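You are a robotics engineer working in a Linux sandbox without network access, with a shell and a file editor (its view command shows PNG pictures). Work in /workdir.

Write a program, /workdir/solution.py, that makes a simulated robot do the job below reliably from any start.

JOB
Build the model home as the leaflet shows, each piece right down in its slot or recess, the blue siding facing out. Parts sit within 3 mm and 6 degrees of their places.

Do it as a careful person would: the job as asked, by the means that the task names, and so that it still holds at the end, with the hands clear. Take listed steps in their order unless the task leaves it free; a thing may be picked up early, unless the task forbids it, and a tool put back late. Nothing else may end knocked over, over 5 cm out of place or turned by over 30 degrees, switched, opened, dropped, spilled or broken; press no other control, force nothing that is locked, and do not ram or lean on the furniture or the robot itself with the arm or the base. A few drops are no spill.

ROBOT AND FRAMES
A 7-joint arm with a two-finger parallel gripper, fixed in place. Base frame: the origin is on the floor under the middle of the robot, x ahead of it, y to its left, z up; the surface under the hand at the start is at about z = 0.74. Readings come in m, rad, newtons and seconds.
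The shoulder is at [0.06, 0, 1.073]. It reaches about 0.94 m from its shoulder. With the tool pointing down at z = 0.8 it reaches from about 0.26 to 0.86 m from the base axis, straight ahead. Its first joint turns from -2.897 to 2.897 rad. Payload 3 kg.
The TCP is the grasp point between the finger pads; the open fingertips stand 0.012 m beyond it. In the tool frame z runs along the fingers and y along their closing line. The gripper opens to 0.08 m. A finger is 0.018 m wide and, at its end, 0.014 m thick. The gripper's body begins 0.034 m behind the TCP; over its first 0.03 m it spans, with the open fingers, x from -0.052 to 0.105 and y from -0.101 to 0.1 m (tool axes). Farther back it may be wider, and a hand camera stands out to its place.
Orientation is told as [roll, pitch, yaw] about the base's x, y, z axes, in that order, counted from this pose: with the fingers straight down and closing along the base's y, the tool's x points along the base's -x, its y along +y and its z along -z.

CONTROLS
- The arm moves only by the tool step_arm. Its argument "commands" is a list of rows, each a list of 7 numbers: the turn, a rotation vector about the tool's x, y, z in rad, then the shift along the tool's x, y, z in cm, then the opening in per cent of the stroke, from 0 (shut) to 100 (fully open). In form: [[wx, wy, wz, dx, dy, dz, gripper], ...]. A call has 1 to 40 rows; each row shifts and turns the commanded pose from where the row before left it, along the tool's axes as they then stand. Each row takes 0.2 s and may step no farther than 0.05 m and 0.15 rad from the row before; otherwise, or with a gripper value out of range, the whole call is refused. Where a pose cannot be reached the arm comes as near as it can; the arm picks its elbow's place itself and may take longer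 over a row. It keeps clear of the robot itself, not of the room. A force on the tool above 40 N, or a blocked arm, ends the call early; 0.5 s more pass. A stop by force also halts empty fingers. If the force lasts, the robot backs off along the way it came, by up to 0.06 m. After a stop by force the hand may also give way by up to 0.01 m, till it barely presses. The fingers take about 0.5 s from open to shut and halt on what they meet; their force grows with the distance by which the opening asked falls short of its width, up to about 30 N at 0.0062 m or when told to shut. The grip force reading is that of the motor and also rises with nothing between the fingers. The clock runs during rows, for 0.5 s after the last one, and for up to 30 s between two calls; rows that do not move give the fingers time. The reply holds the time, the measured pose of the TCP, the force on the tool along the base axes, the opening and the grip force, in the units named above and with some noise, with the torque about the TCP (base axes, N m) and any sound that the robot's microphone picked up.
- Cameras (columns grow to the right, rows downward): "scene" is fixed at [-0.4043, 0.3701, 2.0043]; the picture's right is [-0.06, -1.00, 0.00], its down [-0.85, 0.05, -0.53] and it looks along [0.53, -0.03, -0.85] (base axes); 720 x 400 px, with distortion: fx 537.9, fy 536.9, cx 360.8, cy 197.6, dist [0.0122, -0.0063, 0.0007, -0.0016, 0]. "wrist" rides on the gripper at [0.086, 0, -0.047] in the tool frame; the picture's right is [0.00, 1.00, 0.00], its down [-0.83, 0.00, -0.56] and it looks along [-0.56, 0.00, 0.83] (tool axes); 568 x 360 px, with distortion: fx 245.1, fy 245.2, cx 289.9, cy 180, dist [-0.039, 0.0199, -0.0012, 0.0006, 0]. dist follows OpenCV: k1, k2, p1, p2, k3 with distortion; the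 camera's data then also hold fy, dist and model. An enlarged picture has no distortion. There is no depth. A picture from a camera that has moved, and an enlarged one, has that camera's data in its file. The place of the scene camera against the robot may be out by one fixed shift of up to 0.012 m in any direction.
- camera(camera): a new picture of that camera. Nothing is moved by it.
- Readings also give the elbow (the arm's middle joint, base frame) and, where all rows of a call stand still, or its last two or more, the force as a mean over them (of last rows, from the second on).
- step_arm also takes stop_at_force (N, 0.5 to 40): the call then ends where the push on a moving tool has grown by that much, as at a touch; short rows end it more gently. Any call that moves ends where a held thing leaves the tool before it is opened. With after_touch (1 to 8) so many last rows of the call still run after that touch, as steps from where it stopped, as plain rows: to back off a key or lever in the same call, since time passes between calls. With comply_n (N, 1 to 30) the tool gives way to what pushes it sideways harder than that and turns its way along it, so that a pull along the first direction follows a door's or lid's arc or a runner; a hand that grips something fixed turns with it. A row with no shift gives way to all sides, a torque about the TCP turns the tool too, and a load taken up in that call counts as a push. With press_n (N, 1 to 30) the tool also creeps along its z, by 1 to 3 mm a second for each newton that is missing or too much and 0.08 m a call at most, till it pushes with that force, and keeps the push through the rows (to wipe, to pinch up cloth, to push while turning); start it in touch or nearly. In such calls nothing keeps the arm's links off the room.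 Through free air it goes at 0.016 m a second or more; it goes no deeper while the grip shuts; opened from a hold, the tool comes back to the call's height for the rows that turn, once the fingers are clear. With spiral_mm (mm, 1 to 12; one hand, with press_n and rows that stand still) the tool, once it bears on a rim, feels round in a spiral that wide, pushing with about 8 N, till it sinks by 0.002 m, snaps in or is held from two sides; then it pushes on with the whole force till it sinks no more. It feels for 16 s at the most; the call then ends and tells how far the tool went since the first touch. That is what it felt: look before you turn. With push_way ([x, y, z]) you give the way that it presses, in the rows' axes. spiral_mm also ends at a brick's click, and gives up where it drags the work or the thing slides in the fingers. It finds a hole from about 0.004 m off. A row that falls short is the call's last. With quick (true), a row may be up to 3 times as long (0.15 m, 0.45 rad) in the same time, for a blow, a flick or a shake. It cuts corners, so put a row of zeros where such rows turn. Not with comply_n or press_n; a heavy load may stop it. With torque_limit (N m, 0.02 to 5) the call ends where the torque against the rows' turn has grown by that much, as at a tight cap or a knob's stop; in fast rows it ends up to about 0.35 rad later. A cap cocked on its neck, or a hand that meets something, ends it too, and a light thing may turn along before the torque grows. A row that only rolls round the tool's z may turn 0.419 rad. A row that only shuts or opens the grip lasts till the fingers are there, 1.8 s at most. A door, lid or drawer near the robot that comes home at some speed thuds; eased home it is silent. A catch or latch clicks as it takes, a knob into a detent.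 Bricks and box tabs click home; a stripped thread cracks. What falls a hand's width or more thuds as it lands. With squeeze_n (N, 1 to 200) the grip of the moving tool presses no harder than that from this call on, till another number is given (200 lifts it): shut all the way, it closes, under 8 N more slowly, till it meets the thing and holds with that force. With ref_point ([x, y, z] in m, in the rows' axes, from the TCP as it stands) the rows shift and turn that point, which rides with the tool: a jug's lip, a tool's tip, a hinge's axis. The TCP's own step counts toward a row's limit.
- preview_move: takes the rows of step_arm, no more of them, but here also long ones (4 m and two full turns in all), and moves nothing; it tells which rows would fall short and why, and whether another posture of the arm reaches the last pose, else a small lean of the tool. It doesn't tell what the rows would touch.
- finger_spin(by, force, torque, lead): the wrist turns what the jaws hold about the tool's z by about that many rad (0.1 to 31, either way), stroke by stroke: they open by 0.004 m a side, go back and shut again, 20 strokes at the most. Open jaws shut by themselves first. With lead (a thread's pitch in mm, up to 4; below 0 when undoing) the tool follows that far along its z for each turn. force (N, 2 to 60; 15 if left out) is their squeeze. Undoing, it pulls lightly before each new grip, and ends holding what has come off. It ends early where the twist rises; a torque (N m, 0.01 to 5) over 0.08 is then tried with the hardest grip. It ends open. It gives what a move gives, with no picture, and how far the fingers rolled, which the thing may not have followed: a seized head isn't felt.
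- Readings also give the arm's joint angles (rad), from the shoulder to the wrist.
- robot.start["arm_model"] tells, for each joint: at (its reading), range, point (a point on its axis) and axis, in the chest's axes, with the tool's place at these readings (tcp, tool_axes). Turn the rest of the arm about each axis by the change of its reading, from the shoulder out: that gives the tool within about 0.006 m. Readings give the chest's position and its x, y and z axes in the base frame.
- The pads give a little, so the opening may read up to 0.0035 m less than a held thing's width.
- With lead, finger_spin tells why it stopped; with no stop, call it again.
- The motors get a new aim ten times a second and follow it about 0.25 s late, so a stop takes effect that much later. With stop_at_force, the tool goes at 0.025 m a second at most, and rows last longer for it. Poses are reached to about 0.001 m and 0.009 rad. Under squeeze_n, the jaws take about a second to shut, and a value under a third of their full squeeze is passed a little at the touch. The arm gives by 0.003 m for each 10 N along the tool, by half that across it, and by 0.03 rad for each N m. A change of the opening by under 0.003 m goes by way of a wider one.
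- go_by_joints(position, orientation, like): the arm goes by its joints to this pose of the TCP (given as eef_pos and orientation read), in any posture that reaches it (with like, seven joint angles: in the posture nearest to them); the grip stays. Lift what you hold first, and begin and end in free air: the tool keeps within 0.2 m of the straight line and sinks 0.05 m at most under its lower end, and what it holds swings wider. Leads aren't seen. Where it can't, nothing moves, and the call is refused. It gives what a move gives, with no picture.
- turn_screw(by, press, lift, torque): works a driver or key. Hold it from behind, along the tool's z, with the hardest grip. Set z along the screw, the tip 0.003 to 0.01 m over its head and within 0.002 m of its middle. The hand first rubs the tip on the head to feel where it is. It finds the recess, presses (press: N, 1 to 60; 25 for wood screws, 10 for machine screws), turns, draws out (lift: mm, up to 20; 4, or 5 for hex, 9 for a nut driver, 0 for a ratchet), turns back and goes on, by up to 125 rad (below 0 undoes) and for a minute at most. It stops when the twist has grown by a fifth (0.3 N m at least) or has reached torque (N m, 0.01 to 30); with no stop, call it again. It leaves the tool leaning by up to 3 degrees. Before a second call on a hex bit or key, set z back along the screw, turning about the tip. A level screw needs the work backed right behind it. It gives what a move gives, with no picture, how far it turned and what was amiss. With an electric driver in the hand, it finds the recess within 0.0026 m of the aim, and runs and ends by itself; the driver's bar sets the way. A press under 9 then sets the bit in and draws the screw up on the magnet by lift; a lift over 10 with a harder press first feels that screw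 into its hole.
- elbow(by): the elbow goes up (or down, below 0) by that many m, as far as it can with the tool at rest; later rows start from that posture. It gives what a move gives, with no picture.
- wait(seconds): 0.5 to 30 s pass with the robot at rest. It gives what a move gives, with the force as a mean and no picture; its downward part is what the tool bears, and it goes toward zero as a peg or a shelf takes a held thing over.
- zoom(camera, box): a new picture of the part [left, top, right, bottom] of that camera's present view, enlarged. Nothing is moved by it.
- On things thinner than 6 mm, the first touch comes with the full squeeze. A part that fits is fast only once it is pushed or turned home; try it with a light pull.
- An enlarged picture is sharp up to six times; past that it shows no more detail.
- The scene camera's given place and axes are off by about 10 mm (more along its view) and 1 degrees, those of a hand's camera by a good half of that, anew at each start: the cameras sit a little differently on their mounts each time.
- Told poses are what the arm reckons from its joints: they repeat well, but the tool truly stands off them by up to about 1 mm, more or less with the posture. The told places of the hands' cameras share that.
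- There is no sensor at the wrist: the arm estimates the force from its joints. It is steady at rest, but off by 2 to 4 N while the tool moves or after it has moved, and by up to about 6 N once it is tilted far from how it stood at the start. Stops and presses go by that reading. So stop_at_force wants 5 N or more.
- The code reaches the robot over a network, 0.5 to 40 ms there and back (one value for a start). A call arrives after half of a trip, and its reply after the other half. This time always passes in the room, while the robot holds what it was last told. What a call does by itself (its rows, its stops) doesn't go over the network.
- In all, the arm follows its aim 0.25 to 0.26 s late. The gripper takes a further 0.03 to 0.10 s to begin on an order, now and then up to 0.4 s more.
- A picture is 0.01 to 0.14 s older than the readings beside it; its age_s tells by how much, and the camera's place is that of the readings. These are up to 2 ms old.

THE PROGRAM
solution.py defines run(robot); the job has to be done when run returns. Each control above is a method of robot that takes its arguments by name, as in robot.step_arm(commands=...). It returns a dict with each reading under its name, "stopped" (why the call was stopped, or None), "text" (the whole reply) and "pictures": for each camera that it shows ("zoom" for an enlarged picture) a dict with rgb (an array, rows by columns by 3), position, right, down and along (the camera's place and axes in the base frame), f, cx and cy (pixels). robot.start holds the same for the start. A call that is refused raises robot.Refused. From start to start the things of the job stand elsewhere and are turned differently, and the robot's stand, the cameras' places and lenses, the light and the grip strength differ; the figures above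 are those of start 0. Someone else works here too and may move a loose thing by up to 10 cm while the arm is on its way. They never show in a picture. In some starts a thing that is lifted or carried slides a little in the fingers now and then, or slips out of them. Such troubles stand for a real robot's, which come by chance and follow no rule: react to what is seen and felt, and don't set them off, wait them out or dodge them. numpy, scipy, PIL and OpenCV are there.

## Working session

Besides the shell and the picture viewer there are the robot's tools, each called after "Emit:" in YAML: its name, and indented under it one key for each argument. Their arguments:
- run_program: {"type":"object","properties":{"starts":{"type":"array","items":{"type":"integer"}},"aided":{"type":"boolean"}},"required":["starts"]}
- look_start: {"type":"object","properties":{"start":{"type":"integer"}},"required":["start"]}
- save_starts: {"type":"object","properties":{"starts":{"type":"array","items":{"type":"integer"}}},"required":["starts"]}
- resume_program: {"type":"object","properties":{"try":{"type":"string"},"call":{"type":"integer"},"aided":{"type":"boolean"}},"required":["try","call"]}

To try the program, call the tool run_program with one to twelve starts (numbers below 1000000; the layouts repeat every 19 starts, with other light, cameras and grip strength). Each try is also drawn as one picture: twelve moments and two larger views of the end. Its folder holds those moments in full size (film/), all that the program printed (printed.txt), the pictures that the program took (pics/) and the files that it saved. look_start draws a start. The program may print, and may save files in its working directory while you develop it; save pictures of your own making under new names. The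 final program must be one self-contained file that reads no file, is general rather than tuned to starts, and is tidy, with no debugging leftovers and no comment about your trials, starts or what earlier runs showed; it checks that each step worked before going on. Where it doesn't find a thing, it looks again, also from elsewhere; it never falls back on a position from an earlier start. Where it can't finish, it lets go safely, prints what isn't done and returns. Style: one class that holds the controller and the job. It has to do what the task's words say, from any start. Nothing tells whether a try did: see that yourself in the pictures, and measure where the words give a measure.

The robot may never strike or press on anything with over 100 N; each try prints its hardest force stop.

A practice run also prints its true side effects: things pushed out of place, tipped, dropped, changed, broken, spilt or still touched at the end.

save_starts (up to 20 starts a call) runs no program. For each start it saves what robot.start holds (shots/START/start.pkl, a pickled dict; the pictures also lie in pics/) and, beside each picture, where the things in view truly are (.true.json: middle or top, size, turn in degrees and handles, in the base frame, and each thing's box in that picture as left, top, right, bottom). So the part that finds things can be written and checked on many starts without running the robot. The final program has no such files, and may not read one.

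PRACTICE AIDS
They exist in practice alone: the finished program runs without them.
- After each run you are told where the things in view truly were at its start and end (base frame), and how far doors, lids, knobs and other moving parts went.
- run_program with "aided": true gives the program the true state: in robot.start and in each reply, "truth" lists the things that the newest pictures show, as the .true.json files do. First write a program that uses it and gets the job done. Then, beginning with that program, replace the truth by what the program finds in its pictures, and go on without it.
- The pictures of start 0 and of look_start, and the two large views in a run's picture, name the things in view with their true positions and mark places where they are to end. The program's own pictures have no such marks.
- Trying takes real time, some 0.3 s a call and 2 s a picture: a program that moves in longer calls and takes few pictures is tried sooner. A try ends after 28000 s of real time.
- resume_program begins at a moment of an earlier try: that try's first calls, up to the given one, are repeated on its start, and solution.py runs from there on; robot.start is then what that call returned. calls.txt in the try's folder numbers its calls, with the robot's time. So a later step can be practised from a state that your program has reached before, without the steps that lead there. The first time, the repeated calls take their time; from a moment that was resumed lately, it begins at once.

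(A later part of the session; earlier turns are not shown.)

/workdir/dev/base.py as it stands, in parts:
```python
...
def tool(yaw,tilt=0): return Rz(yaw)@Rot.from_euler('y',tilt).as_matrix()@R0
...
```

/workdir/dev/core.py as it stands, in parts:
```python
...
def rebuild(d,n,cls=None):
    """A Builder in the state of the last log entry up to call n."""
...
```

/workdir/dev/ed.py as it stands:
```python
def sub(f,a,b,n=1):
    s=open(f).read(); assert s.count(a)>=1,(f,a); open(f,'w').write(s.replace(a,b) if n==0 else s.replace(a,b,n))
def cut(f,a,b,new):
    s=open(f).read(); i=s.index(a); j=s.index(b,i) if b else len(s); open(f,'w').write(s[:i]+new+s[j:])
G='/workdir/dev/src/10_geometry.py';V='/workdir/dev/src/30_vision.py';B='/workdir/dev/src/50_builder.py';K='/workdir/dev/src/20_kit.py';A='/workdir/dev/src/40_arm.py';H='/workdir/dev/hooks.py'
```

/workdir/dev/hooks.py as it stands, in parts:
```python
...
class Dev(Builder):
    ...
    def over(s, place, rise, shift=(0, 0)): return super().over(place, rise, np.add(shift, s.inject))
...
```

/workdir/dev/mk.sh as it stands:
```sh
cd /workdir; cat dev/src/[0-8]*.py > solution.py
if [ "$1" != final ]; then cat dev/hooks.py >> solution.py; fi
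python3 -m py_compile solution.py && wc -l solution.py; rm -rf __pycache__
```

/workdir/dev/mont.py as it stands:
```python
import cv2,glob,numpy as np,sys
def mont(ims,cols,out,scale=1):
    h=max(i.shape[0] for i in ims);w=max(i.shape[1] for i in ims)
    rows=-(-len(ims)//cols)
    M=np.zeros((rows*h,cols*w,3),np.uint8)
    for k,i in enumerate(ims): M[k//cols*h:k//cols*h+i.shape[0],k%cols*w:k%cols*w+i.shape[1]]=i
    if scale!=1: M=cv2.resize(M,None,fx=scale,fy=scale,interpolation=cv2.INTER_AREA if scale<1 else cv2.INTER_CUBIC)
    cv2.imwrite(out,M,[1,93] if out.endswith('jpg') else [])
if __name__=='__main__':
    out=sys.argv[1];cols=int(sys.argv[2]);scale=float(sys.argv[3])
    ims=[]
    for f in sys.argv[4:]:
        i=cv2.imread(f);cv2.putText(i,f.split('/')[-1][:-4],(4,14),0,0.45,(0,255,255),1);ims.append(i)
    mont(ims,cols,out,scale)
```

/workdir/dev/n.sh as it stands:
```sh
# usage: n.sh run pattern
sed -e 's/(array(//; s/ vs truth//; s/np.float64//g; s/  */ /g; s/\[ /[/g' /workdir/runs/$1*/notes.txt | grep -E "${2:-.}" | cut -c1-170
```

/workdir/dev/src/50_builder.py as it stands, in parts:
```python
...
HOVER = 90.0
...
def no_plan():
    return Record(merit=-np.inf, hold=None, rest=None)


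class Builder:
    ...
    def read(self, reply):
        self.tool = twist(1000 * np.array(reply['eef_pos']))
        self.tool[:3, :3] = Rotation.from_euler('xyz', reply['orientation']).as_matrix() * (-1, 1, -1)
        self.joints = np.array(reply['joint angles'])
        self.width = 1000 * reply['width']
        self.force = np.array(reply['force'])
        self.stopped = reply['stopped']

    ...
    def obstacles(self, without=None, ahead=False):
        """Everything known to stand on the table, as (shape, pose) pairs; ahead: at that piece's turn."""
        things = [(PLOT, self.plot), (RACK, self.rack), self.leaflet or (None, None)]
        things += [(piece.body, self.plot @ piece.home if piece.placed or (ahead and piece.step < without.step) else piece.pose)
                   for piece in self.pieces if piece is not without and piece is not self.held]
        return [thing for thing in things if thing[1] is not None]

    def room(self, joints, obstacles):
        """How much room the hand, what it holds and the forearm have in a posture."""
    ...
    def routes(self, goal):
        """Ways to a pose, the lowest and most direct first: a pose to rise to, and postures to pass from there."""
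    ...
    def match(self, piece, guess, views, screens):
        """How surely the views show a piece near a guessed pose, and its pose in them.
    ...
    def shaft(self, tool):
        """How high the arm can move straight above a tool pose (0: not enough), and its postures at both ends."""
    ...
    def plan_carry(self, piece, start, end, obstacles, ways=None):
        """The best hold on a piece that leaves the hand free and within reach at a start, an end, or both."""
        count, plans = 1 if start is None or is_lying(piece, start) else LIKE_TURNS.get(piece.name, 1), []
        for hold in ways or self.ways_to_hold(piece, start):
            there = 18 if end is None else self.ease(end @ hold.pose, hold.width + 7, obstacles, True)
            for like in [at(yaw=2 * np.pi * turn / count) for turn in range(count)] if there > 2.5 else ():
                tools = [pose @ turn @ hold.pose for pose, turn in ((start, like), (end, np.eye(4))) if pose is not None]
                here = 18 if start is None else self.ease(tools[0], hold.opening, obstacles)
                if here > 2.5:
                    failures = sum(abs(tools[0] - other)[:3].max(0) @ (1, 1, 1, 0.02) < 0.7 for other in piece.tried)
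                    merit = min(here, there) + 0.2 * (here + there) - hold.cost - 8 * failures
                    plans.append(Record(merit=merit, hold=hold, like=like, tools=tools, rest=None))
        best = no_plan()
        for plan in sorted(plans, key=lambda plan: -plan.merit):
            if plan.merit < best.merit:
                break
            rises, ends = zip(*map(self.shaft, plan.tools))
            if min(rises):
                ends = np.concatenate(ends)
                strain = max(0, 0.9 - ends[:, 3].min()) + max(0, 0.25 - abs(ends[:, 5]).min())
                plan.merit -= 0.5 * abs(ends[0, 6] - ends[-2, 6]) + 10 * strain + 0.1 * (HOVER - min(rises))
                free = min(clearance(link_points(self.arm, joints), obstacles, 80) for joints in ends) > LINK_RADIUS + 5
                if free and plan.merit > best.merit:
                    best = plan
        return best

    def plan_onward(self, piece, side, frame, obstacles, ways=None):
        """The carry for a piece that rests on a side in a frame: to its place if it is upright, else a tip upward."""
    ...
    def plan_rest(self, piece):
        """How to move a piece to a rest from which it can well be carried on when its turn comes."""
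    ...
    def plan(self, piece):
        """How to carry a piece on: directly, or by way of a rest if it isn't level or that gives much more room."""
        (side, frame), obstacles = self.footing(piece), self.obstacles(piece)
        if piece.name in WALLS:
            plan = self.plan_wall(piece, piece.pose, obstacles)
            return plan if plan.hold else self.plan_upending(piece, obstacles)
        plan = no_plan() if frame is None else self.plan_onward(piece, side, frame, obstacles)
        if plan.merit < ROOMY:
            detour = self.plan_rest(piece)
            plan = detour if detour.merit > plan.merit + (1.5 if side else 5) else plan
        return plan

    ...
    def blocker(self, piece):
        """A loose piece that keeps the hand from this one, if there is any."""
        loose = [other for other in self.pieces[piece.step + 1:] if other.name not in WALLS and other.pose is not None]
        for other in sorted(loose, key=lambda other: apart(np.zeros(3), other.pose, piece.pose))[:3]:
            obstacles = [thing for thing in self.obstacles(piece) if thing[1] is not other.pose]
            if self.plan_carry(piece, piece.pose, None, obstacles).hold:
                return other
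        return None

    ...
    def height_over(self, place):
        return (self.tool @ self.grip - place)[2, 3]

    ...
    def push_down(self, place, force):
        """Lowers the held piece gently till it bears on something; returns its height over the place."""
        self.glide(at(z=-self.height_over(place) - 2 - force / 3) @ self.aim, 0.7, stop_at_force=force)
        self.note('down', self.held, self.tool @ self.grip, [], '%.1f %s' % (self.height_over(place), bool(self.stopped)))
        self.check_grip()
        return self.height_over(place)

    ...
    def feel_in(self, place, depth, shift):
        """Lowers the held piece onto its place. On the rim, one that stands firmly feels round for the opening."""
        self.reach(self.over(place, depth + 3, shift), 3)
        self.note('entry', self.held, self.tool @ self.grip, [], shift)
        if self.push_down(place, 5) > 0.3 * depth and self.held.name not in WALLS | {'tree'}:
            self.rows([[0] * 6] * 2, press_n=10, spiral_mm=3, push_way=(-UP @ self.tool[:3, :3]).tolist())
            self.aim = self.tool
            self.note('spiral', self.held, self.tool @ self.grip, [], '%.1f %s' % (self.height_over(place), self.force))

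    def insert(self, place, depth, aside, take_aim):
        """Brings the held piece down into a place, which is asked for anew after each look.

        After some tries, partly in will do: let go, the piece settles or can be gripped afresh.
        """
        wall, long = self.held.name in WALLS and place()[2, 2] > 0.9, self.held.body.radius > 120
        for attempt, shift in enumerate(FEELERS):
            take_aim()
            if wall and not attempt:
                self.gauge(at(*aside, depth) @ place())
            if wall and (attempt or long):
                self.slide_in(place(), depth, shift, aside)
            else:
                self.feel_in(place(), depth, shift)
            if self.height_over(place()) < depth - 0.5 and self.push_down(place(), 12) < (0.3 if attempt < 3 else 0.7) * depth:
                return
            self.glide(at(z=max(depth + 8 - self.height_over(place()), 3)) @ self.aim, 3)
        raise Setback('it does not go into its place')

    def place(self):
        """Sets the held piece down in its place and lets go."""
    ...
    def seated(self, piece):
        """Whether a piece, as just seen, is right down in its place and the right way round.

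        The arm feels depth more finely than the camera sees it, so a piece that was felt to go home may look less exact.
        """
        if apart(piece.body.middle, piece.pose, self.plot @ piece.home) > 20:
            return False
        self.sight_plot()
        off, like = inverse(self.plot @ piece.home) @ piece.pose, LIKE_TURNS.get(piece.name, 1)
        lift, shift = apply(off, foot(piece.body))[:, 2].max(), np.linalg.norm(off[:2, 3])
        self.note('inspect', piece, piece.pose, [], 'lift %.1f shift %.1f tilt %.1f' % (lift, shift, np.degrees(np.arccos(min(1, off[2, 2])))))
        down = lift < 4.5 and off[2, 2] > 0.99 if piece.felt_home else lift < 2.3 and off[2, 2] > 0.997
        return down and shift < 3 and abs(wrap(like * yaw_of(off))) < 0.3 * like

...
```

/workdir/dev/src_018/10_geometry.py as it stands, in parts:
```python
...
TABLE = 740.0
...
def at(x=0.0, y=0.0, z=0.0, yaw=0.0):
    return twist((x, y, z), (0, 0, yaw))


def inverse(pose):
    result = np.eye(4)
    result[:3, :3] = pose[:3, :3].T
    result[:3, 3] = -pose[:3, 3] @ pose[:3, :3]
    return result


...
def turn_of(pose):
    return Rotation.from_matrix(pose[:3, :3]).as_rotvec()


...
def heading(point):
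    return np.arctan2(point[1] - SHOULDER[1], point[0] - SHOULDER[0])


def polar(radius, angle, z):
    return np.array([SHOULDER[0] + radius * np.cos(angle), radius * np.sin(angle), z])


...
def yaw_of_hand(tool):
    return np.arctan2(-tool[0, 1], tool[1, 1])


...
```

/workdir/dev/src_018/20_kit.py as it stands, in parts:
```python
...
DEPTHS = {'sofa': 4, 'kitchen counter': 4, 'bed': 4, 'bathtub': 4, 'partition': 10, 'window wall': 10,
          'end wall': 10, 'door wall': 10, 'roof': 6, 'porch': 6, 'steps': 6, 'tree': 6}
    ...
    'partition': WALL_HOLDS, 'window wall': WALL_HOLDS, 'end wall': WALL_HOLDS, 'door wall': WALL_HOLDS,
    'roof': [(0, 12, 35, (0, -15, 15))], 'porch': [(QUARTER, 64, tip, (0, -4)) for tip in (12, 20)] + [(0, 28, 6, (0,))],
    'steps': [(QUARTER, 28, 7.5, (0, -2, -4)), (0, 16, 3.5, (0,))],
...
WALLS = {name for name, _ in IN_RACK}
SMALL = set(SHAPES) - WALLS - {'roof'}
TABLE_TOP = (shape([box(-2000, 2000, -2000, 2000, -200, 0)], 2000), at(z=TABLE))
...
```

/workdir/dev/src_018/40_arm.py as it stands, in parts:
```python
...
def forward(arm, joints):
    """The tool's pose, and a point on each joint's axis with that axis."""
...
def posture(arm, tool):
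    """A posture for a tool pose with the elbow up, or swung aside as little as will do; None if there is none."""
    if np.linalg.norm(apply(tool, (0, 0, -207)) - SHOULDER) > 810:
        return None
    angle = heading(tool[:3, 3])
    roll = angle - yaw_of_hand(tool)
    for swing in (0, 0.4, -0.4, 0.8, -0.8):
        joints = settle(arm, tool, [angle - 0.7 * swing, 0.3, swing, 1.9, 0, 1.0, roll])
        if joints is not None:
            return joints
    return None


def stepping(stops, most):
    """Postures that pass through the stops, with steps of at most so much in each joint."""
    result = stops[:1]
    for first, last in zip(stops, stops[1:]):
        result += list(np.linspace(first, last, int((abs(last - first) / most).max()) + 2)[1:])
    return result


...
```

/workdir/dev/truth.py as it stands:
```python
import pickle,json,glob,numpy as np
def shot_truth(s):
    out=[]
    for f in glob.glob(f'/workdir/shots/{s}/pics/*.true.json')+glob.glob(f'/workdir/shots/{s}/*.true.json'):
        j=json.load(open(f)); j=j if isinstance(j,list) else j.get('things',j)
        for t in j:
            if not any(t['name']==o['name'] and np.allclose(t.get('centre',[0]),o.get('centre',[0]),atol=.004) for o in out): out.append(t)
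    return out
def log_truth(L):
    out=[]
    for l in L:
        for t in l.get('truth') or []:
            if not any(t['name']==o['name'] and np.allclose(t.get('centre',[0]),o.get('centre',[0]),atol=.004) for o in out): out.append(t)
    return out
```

```bash
cd /workdir; for s in 119 ; do echo == $s; sh dev/n.sh 019_start$s . | grep -B4 -A7 ">>> [a-z ]*:" | grep -v " plot plot\|step_arm\|go_by" | cut -c1-150; done; sh dev/n.sh 019_start124 "tree|>>>" | cut -c1-130 | tail -62
```

```text
== 119
#321 t492 examine end wall 1.74 1.56 [0.5 -0.1 -0.7] yaw 0.1 tilt 0
#324 t496 pick end wall 0.96 merit 23.1 tilt 0.17 side 0 final True [-0.1 -0.9 0. ] yaw 0.1 tilt 0
#327 t500 grasp end wall 5.4 z 0.2
#328 t500 held end wall 0.96 [-0.1 -0.6 0.2] yaw -0.1 tilt 0 by [-0.3 -0.2 0.3] [4. 0. -1.]
#329 >>> end wall: there is no free way for the arm
#332 t504 held end wall 0.97 [-0.6 -1. 0.3] yaw -0.2 tilt 0 by [-0.4 -0.1 0.1] [2. -1. -1.]
#334 t510 down end wall 0.4 True off [-357.1 153.4 -0.6] [-2. -1. 1458.]
#334 t510 gauge end wall 0.4
#336 t513 entry end wall (0, 0) off [-350.9 152.8 1.7] [-2. -1. 1458.]
#337 t518 down end wall -0.1 True off [-351.2 153.6 -11.1] [-2. -1. 1458.]
#338 t521 down end wall -0.1 False off [-352. 153.5 -11.8] [-1. -2. 1460.]
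#345 t531 examine end wall 1.74 1.54 [0.3 0.6 0.2] yaw -0.1 tilt 0
#605 t916 down tree -0.2 True off [120.1 -481.7 -38.7] [42. 205. 297.]
#613 t928 examine tree 1.05 1.83 0.63 0.64 0.59 0.61 0.56 1.80 1.80 [0.2 -0.3 0.2] yaw 41.7 tilt 0
#616 t934 pick tree 0.97 merit 21.0 tilt 0.35 side 0 final True [0.1 0.1 0.1] yaw 42.0 tilt 0
#619 t939 grasp tree 19.6 z -0.2
#620 t939 held tree 0.98 [0.2 0.2 1.3] yaw -78.0 tilt 1 by [-0.6 -0.3 1.1] [-5. -24. -0.]
#626 t949 held tree 0.48 [-0.4 0.5 1.1] yaw -78.2 tilt 5 by [-0.6 0. -0.1] [-1. -13. -0.]
#630 t954 held tree 0.51 [-0.7 -0.1 0.3] yaw -78.2 tilt 5 by [-0.1 0.2 -1.1] [-1. -21. -0.]
#632 t956 entry tree (0, 0) off [-0.2 0.3 9.2] [0. -0. -2.]
#633 t958 down tree 6.4 True off [-0.1 0.2 6.4] [0. -0. -2.]
#635 t959 held tree 0.64 [0.6 -0.3 0.6] yaw -78.2 tilt 5 by [-0.5 0.6 -0.7] [-0. 1. -0.]
#637 t961 entry tree (-0.8, 0) off [-1.1 0.1 9.2] [0. -0. -1.]
#638 t963 down tree 6.8 True off [-0.7 0.2 6.8] [0. -0. -1.]
#640 t964 held tree 0.53 [0.2 -0.9 0.4] yaw -78.2 tilt 5 by [-0.3 0.2 -0.4] [-1. -14. -0.]
#642 t966 entry tree (1.3, 0.9) off [0.5 0.8 8.7] [0. -0. -2.]
#643 t968 down tree 6.3 True off [0.5 1. 6.3] [0. -0. -2.]
#645 t969 held tree 0.55 [0.6 -0.9 0.4] yaw -78.2 tilt 5 by [-0.4 -0. -0.3] [-0. -15. 0.]
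#647 t971 entry tree (-1.3, -0.9) off [-2. -0.5 8.7] [-0. 2. -2.]
#648 t972 down tree 7.0 True off [-1.8 -0.4 7. ] [0. -0. -1.]
#650 t973 held tree 0.61 [0.6 -1.5 -0.2] yaw -78.3 tilt 5 by [-0.5 0.1 -1. ] [-0. 46. -0.]
#652 t975 entry tree (1.3, -0.9) off [0.5 -0.7 9. ] [0. -0. -1.]
#653 t977 down tree 6.3 True off [0.6 -1.2 6.3] [0. -0. -1.]
#655 t978 held tree 0.51 [0.1 -1.3 1.3] yaw -78.2 tilt 5 by [-0.4 0.1 0. ] [-0. -13. 0.]
#657 t980 entry tree (-1.3, 0.9) off [-1.6 1.2 9.4] [0. -0. -2.]
#658 t982 down tree 7.0 True off [-1.5 1.3 7. ] [0. -0. -2.]
#660 t983 held tree 0.61 [-0.2 -1. -0.1] yaw -78.2 tilt 5 by [0.2 -0.2 -0.6] [-1. -29. 0.]
#662 t985 entry tree (3, 0) off [2.4 0.2 8.6] [0. -0. -1.]
#663 t986 down tree 6.4 True off [2.4 0.2 6.4] [0. -0. -1.]
#665 t988 held tree 0.46 [0.7 -1.6 0.9] yaw -78.2 tilt 5 by [-0.2 0. -0.6] [-0. 10. 0.]
#668 t990 entry tree (-3, 0) off [-3.2 -0.5 8.9] [-0. 2. -1.]
#669 t992 down tree 7.1 True off [-3.3 -0.4 7.1] [-0. -0. -1.]
#670 >>> tree: it does not go into its place
#676 t1003 held tree 0.50 [-0.7 -0.5 0.3] yaw -78.9 tilt 5 by [-0.1 0.3 -0.6] [0. -22. -0.]
#678 t1010 down tree 1.5 True off [-216.1 449.4 -8.1] [1. 1. -1149.]
#685 t1021 examine tree 1.88 [0.4 -0.4 1.1] yaw -90.0 tilt 0
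#688 t1025 pick tree 0.98 merit 20.9 tilt 0.35 side 0 final True [0.5 -0.1 0.1] yaw -89.6 tilt 0
#691 t1030 grasp tree 19.7 z 0.2
#692 t1030 held tree 0.95 [0.1 -0.6 1.6] yaw -119.6 tilt 1 by [-0.3 -0.3 1.5] [-3. -24. -0.]
#698 t1038 held tree 0.96 [-0. 0.7 1.1] yaw -119.1 tilt 0 by [-0.4 0.1 1.7] [-4. -23. -1.]
#702 t1043 held tree 0.95 [0.1 0.3 1.9] yaw -119.2 tilt 0 by [-0.4 0. 1.5] [-4. -21. -0.]
#704 t1045 entry tree (0, 0) off [-0.7 0.2 9.2] [-0. -1. -1.]
#705 t1049 down tree -0.3 True off [-0.4 -0.1 -0.3] [-0. -1. -1.]
#706 t1051 down tree -0.3 True off [-0.3 -0.2 -0.3] [2. -1. -2.]
#714 t1063 examine tree 1.96 [0.6 0.1 0.3] yaw -110.2 tilt 0
#715 t1063 inspect tree lift 0.3 shift 0.1 tilt 0.1 off [-0. -0.1 0.2] [-2. -0. 154.]
#720 t1071 examine tree 1.87 [0.2 -0.2 0.4] yaw -4.4 tilt 0
#723 t1087 pick tree 0.97 merit 19.3 tilt 0.17 side 0 final False [0.4 -0.3 0.1] yaw -4.3 tilt 0
#726 t1092 grasp tree 19.7 z -0.1
#727 t1092 held tree 0.86 [-0.1 -0.1 0.7] yaw 145.8 tilt 1 by [0.5 -0.3 0.7] [1. -61. 0.]
#733 t1100 held tree 0.94 [0.1 -0. 0.7] yaw 145.9 tilt 1 by [0.5 0. 0.7] [2. -68. 0.]
#735 t1108 down tree 0.0 True off [32.8 -314.2 -10.1] [5. 4. 2389.]
#743 t1120 examine tree 1.85 [-0.2 -0.5 1. ] yaw 135.3 tilt 0
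#747 t1126 pick tree 0.97 merit 18.4 tilt 0.50 side 0 final True [-0.4 0.2 0.1] yaw 135.2 tilt 0
#750 t1131 grasp tree 19.5 z 0.3
#751 t1131 held tree 0.91 [0. -0.2 1.4] yaw -75.0 tilt 0 by [-0.6 -0.2 1.3] [-0. -13. -0.]
#757 t1139 held tree 0.64 [-0.1 0.1 0.6] yaw -76.1 tilt 3 by [-0.3 0.1 0.1] [-2. -38. -0.]
#761 t1144 held tree 0.73 [0.3 -0.7 1. ] yaw -75.2 tilt 2 by [-0.3 0.1 0. ] [-1. -32. -0.]
#763 t1146 entry tree (0, 0) off [-0.2 0. 9.2] [-0. -2. -1.]
#764 t1150 down tree 0.6 True off [-0.4 0.4 0.6] [-0. -2. 1.]
#765 t1152 down tree 0.5 True off [-0.4 0.2 0.5] [-0. -4. 0.]
#774 t1165 examine tree 1.96 [-0. -0.3 0.3] yaw -64.5 tilt 0
#775 t1165 inspect tree lift 0.3 shift 0.1 tilt 0.1 off [-0.1 -0.1 0.2] [-3. 0. 186.]
#776 >>> The model home is built.
```

```bash
cd /workdir; export OMP_NUM_THREADS=1; cat > /tmp/t.py <<'E'
exec(open('/workdir/dev/core.py').read())
B,e,L=rebuild('019_start119',328)
B.aim=at(z=18)@B.aim;B.tool=B.aim;B.width=5.4;B.opening=0
piece=B.held
print(B.joints, B.tool[:3,3])
depth, aside = DEPTHS[piece.name], B.plot[:2, :2] @ piece.aside
sh=B.shaft(B.over(B.plot @ piece.home, 0));print(sh)
headroom = max(sh[0], HOVER / 2)
rise = min(max(B.house.high[2] - piece.home[2, 3], depth) + 24, headroom)
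goal=B.over(at(*aside) @ B.plot @ piece.home, rise)
print(posture(B.arm,goal),goal[:3,3])
obs=B.obstacles()+[TABLE_TOP]
for start,stops in list(B.routes(goal))[:14]:
    print(start[2,3],len(stops),np.round([B.room(j,obs) for j in stepping(stops,0.05)][::6]))
print(stops)
E
python3 /tmp/t.py; sh dev/n.sh 019_start119 . | grep -A14 "^#345 "
```

```text
[ 1.4   1.17  0.    0.93 -0.15  0.94  0.92] [217.85 791.46 824.35]
(90.0, [array([ 1.93,  0.53, -0.8 ,  2.34,  0.45,  0.54,  1.69]), array([ 1.86,  0.19, -0.8 ,  2.36, -0.03,  0.71,  1.99])])
None [310.06 422.39 907.6 ]
#345 t531 examine end wall 1.74 1.54 [0.3 0.6 0.2] yaw -0.1 tilt 0
#349 t539 pick end wall 0.99 merit 22.8 tilt 0.17 side 0 final True [0.6 1.2 0. ] yaw -0.1 tilt 0
#352 t544 grasp end wall 5.4 z 0.0
#353 t544 held end wall 0.99 [1.1 0.6 1.9] yaw -0.1 tilt 0 by [-0.6 -0.2 2. ] [4. -7. -2.]
#359 t551 held end wall 0.97 [1.3 -0.4 2.5] yaw 0.3 tilt 0 by [-0.7 -0.1 1.8] [2. -4. -0.]
#360 t551 plot plot 0.91 0.83 [0.7 0.1 0.1] yaw 0.3 tilt 0 moved [0.9 -0.8 0.1] [0. 0. 0.]
#363 t556 held end wall 0.97 [1.4 -0.6 2.6] yaw -0.6 tilt 0 by [-0.5 -0. 2.1] [2. -10. -0.]
#364 t556 plot plot 0.92 0.84 [1.2 -0.3 -0. ] yaw 0.3 tilt 0 moved [0.5 -0.5 -0. ] [0. 0. -0.]
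#366 t561 down end wall 0.6 True off [4.4 6. 10.6] [-2. -0. 1.]
#366 t561 gauge end wall 0.6
#368 t564 entry end wall (0, 0) off [0. -0.5 12.6] [-2. -0. 1.]
#369 t569 down end wall 0.2 True off [-0. -0.1 0.2] [-2. -0. 1.]
#370 t571 down end wall 0.2 True off [-0. -0.2 0.2] [-0. -0. 2.]
#377 t580 examine end wall 2.06 1.89 [0.6 0.9 -0.5] yaw 0.3 tilt 0
#378 t580 plot plot 0.81 0.74 [1. 0.2 -0. ] yaw 0.4 tilt 0 moved [-0.3 0.5 -0. ] [0. -0. 1.]Traceback (most recent call last):
  File "/tmp/t.py", line 15, in <module>
    print(stops)
          ^^^^^
NameError: name 'stops' is not defined
```

```bash
cd /workdir; export OMP_NUM_THREADS=1; cat >> /tmp/t.py <<'E'
E
sed -i '$d' /tmp/t.py; cat >> /tmp/t.py <<'E'
print(B.arm.range.T, np.arccos(-goal[2,2]))
def settle2(arm, tool, joints):
    joints = np.array(joints, float)
    for it in range(60):
        pose, points, axes = forward(arm, joints)
        miss = np.r_[(tool - pose)[:3, 3] / 400, turn_of(tool @ inverse(pose))]
        if abs(miss).max() < 2e-4: return it,joints
        slopes = np.c_[np.cross(axes, pose[:3, 3] - points) / 400, axes]
        slopes[2] = 0
        step = slopes @ np.linalg.solve(slopes.T @ slopes + 1e-4 * np.eye(6), miss)
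        joints += step / max(1, 2 * abs(step).max())
    return None,joints
angle=heading(goal[:3,3]);roll=angle-yaw_of_hand(goal)
for swing in (0,.4,-.4,.8,-.8,1.2,-1.2): print(swing,settle2(B.arm,goal,[angle - 0.7 * swing, 0.3, swing, 1.9, 0, 1.0, roll]))
print(settle2(B.arm,goal,sh[1][1]))
E
python3 /tmp/t.py
```

```text
[ 1.4   1.17  0.    0.93 -0.15  0.94  0.92] [217.85 791.46 824.35]
(90.0, [array([ 1.93,  0.53, -0.8 ,  2.34,  0.45,  0.54,  1.69]), array([ 1.86,  0.19, -0.8 ,  2.36, -0.03,  0.71,  1.99])])
None [310.06 422.39 907.6 ]
[[-2.86 -1.73 -2.86  0.1  -2.86 -0.58 -3.65]
 [ 2.86  1.73  2.86  3.04  2.86  3.12  2.08]] 0.1669525862428085
0 (3, array([ 1.07,  0.12,  0.  ,  2.37, -0.23,  0.73,  2.15]))
0.4 (3, array([ 0.67,  0.13,  0.4 ,  2.37, -0.31,  0.74,  2.21]))
-0.4 (3, array([ 1.47,  0.13, -0.4 ,  2.38, -0.16,  0.72,  2.1 ]))
0.8 (3, array([ 0.27,  0.18,  0.8 ,  2.36, -0.41,  0.76,  2.28]))
-0.8 (3, array([ 1.88,  0.17, -0.8 ,  2.38, -0.04,  0.71,  2.02]))
1.2 (4, array([-0.13,  0.35,  1.2 ,  2.34, -0.66,  0.86,  2.45]))
-1.2 (4, array([ 2.29,  0.34, -1.2 ,  2.37,  0.25,  0.73,  1.8 ]))
(1, array([ 1.88,  0.17, -0.8 ,  2.38, -0.04,  0.71,  2.02]))
```

```bash
cd /workdir; export OMP_NUM_THREADS=1; cat > /tmp/e.py <<'E'
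exec(open('/workdir/dev/ed.py').read())
sub(A,"for swing in (0, 0.4, -0.4, 0.8, -0.8):","for swing in (0, 0.4, -0.4, 0.8, -0.8, 1.1, -1.1):")
sub(A,'''def stepping(''','''def strain(postures):
    """How awkward the worst of some postures is: the arm stretched, the wrist straight or the elbow aside."""
    worst = abs(postures).min(0)
    return max(0, 0.9 - worst[3]) + max(0, 0.25 - worst[5]) + 0.4 * abs(postures[:, 2]).max()


def stepping(''')
sub(B,'''                strain = max(0, 0.9 - ends[:, 3].min()) + max(0, 0.25 - abs(ends[:, 5]).min())
''','')
sub(B,"+ 10 * strain +","+ 10 * strain(ends) +")
sub(K,"'roof': [(0, 12, 35, (0, -15, 15))]","'roof': [(0, 12, 35, (0, -15, 15, -30, 30, -42, 42))]")
sub(B,"self.held.name not in WALLS | {'tree'}:","self.held.name in SMALL - {'tree'}:")
sub(B,'''            if self.height_over(place()) < depth - 0.5 and self.push_down(place(), 12) < (0.3 if attempt < 3 else 0.7) * depth:
                return
''','''            enough = (0.3 if attempt < 3 else 0.7) * depth
            if self.held.name == 'roof' or (self.height_over(place()) < depth - 0.5 and self.push_down(place(), 12) < enough):
                return
''')
sub(B,'''        After some tries, partly in will do: let go, the piece settles or can be gripped afresh.
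''','''        After some tries, partly in will do: let go, the piece settles or can be gripped afresh.
        The roof has play between the walls and is simply set down on them.
''')
sub(B,'''        return down and shift < 3 and''','''        leeway = min(1.7 + 0.3 * len(piece.tried), 3) if piece.name == 'roof' else 3
        return down and shift < leeway and''')
sub(B,'''        plan = no_plan() if frame is None else self.plan_onward(piece, side, frame, obstacles)
''','''        plan = no_plan()
        if frame is not None or not side:
            plan = self.plan_onward(piece, side, piece.pose if frame is None else frame, obstacles)
            plan.merit -= 20 * (piece.pose[2, 2] < 0.995 and not side)
''')
sub(B,'''        """A loose piece that keeps the hand from this one, if there is any."""
''','''        """A loose piece that keeps the hand from this one, if there is any."""
        if self.plan_carry(piece, piece.pose, None, self.obstacles(piece)).hold:
            return None
''')
E
python3 /tmp/e.py; cat > /tmp/t.py <<'E'
exec(open('/workdir/dev/core.py').read())
B,e,L=rebuild('019_start129',508);p=B.pieces[10];pl=B.plan(p);print('129',pl.merit,pl.rest is None, B.plan_rest(p).merit)
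B,e,L=rebuild('019_start121',423);p=B.pieces[10];p.pose=e['pose'];pl=B.plan(p);print('121',pl.merit,pl.rest is None,pl.hold and (p.pose@pl.hold.pose))
B.table_room[:]=100
for name in ('roof','sofa','porch','tree','kitchen counter','steps'):
    p=[p for p in B.pieces if p.name==name][0];row=[]
    for a in np.radians([0,15,30,45,60,75,90]):
        lo,hi=700,1000
        while hi-lo>6:
            r=(lo+hi)/2;pose=at(*polar(r,0.3,TABLE),0.3+a)
            if B.plan_carry(p,pose,None,[]).hold: lo=r
            else: hi=r
        row.append(int(lo))
    print(name,row)
E
python3 /tmp/t.py
```

```text
129 24.83612899864304 True -inf
121 13.720156433846377 True [[ -0.78   0.17  -0.6  942.95]
 [  0.13   0.99   0.1  344.44]
 [  0.61  -0.    -0.8  790.11]
 [  0.     0.     0.     1.  ]]
roof [939, 934, 920, 896, 859, 817, 798]
sofa [892, 882, 878, 864, 878, 887, 892]
porch [882, 882, 868, 868, 887, 896, 896]
tree [896, 892, 896, 892, 896, 892, 896]
kitchen counter [892, 887, 878, 864, 878, 887, 892]
steps [887, 882, 878, 864, 878, 887, 892]
```

```bash
cd /workdir; export OMP_NUM_THREADS=1; cat > /tmp/t.py <<'E'
exec(open('/workdir/dev/core.py').read())
import re
for d in sorted(glob.glob('/workdir/runs/01[5-9]*')):
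    lines=open(d+'/notes.txt').read().split('\n');calls={}
    for l in open(d+'/calls.txt'):
        m=re.match(r'\s*(\d+)\D+?([\d.]+)',l)
        if m: calls[int(m[1])]=l.strip()[:70]
    g=None
    for i,l in enumerate(lines):
        m=re.match(r'#(\d+) t(\d+) grasp (\D+) ',l)
        if m: g=(int(m[1]),int(m[2]),m[3])
        if 'held thing left' in l and l.startswith('   #') and not any('DROP' in x for x in lines[i-2:i]):
            n=int(l.split()[0][1:]);print(d[-12:],g,'+%d'%(n-g[0]),calls.get(n),re.findall(r'row \d+',l))
E
python3 /tmp/t.py; head -3 runs/019_start116/calls.txt; sed -n 310,316p runs/019_start116/calls.txt | cut -c1-200
```

```text
/015_start72 (220, 278, 'kitchen counter') +4 224 281.8 s go_by_joints []
/015_start72 (886, 1203, 'steps') +4 890 1209.8 s go_by_joints []
/015_start88 (487, 686, 'porch') +3 490 693.3 s step_arm ['row 7']
016_start101 (165, 234, 'bed') +4 169 240.4 s go_by_joints []
016_start102 (574, 966, 'tree') +8 582 975.5 s step_arm ['row 15']
017_start107 (77, 113, 'kitchen counter') +4 81 118.4 s go_by_joints []
017_start107 (371, 563, 'end wall') +4 375 569.5 s go_by_joints []
018_start109 (230, 366, 'kitchen counter') +3 233 369.5 s step_arm ['row 4']
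019_start116 (310, 475, 'end wall') +4 314 479.5 s go_by_joints []
019_start116 (567, 887, 'tree') +10 577 901.4 s step_arm ['row 12']
019_start120 (113, 170, 'bed') +4 117 175.2 s go_by_joints []
019_start120 (271, 404, 'window wall') +3 274 408.3 s step_arm ['row 5']
019_start124 (505, 759, 'tree') +3 508 761.2 s step_arm ['row 1']
019_start124 (550, 831, 'tree') +4 554 835.7 s go_by_joints []
019_start129 (821, 1368, 'porch') +2 823 1370.1 s step_arm ['row 6']
1 0.9 s step_arm
2 2.7 s step_arm
3 4.2 s go_by_joints
310 475.2 s step_arm
311 475.2 s zoom
312 477.0 s step_arm
313 478.7 s step_arm
314 479.5 s go_by_joints
315 481.2 s step_arm
316 484.1 s go_by_joints
```

```bash
cd /workdir; sh dev/mk.sh; python3 dev/names.py; cp -r dev/src dev/src_020
```

```text
1989 solution.py
undefined set()
unused ['run', 'run']
no attr set()
```

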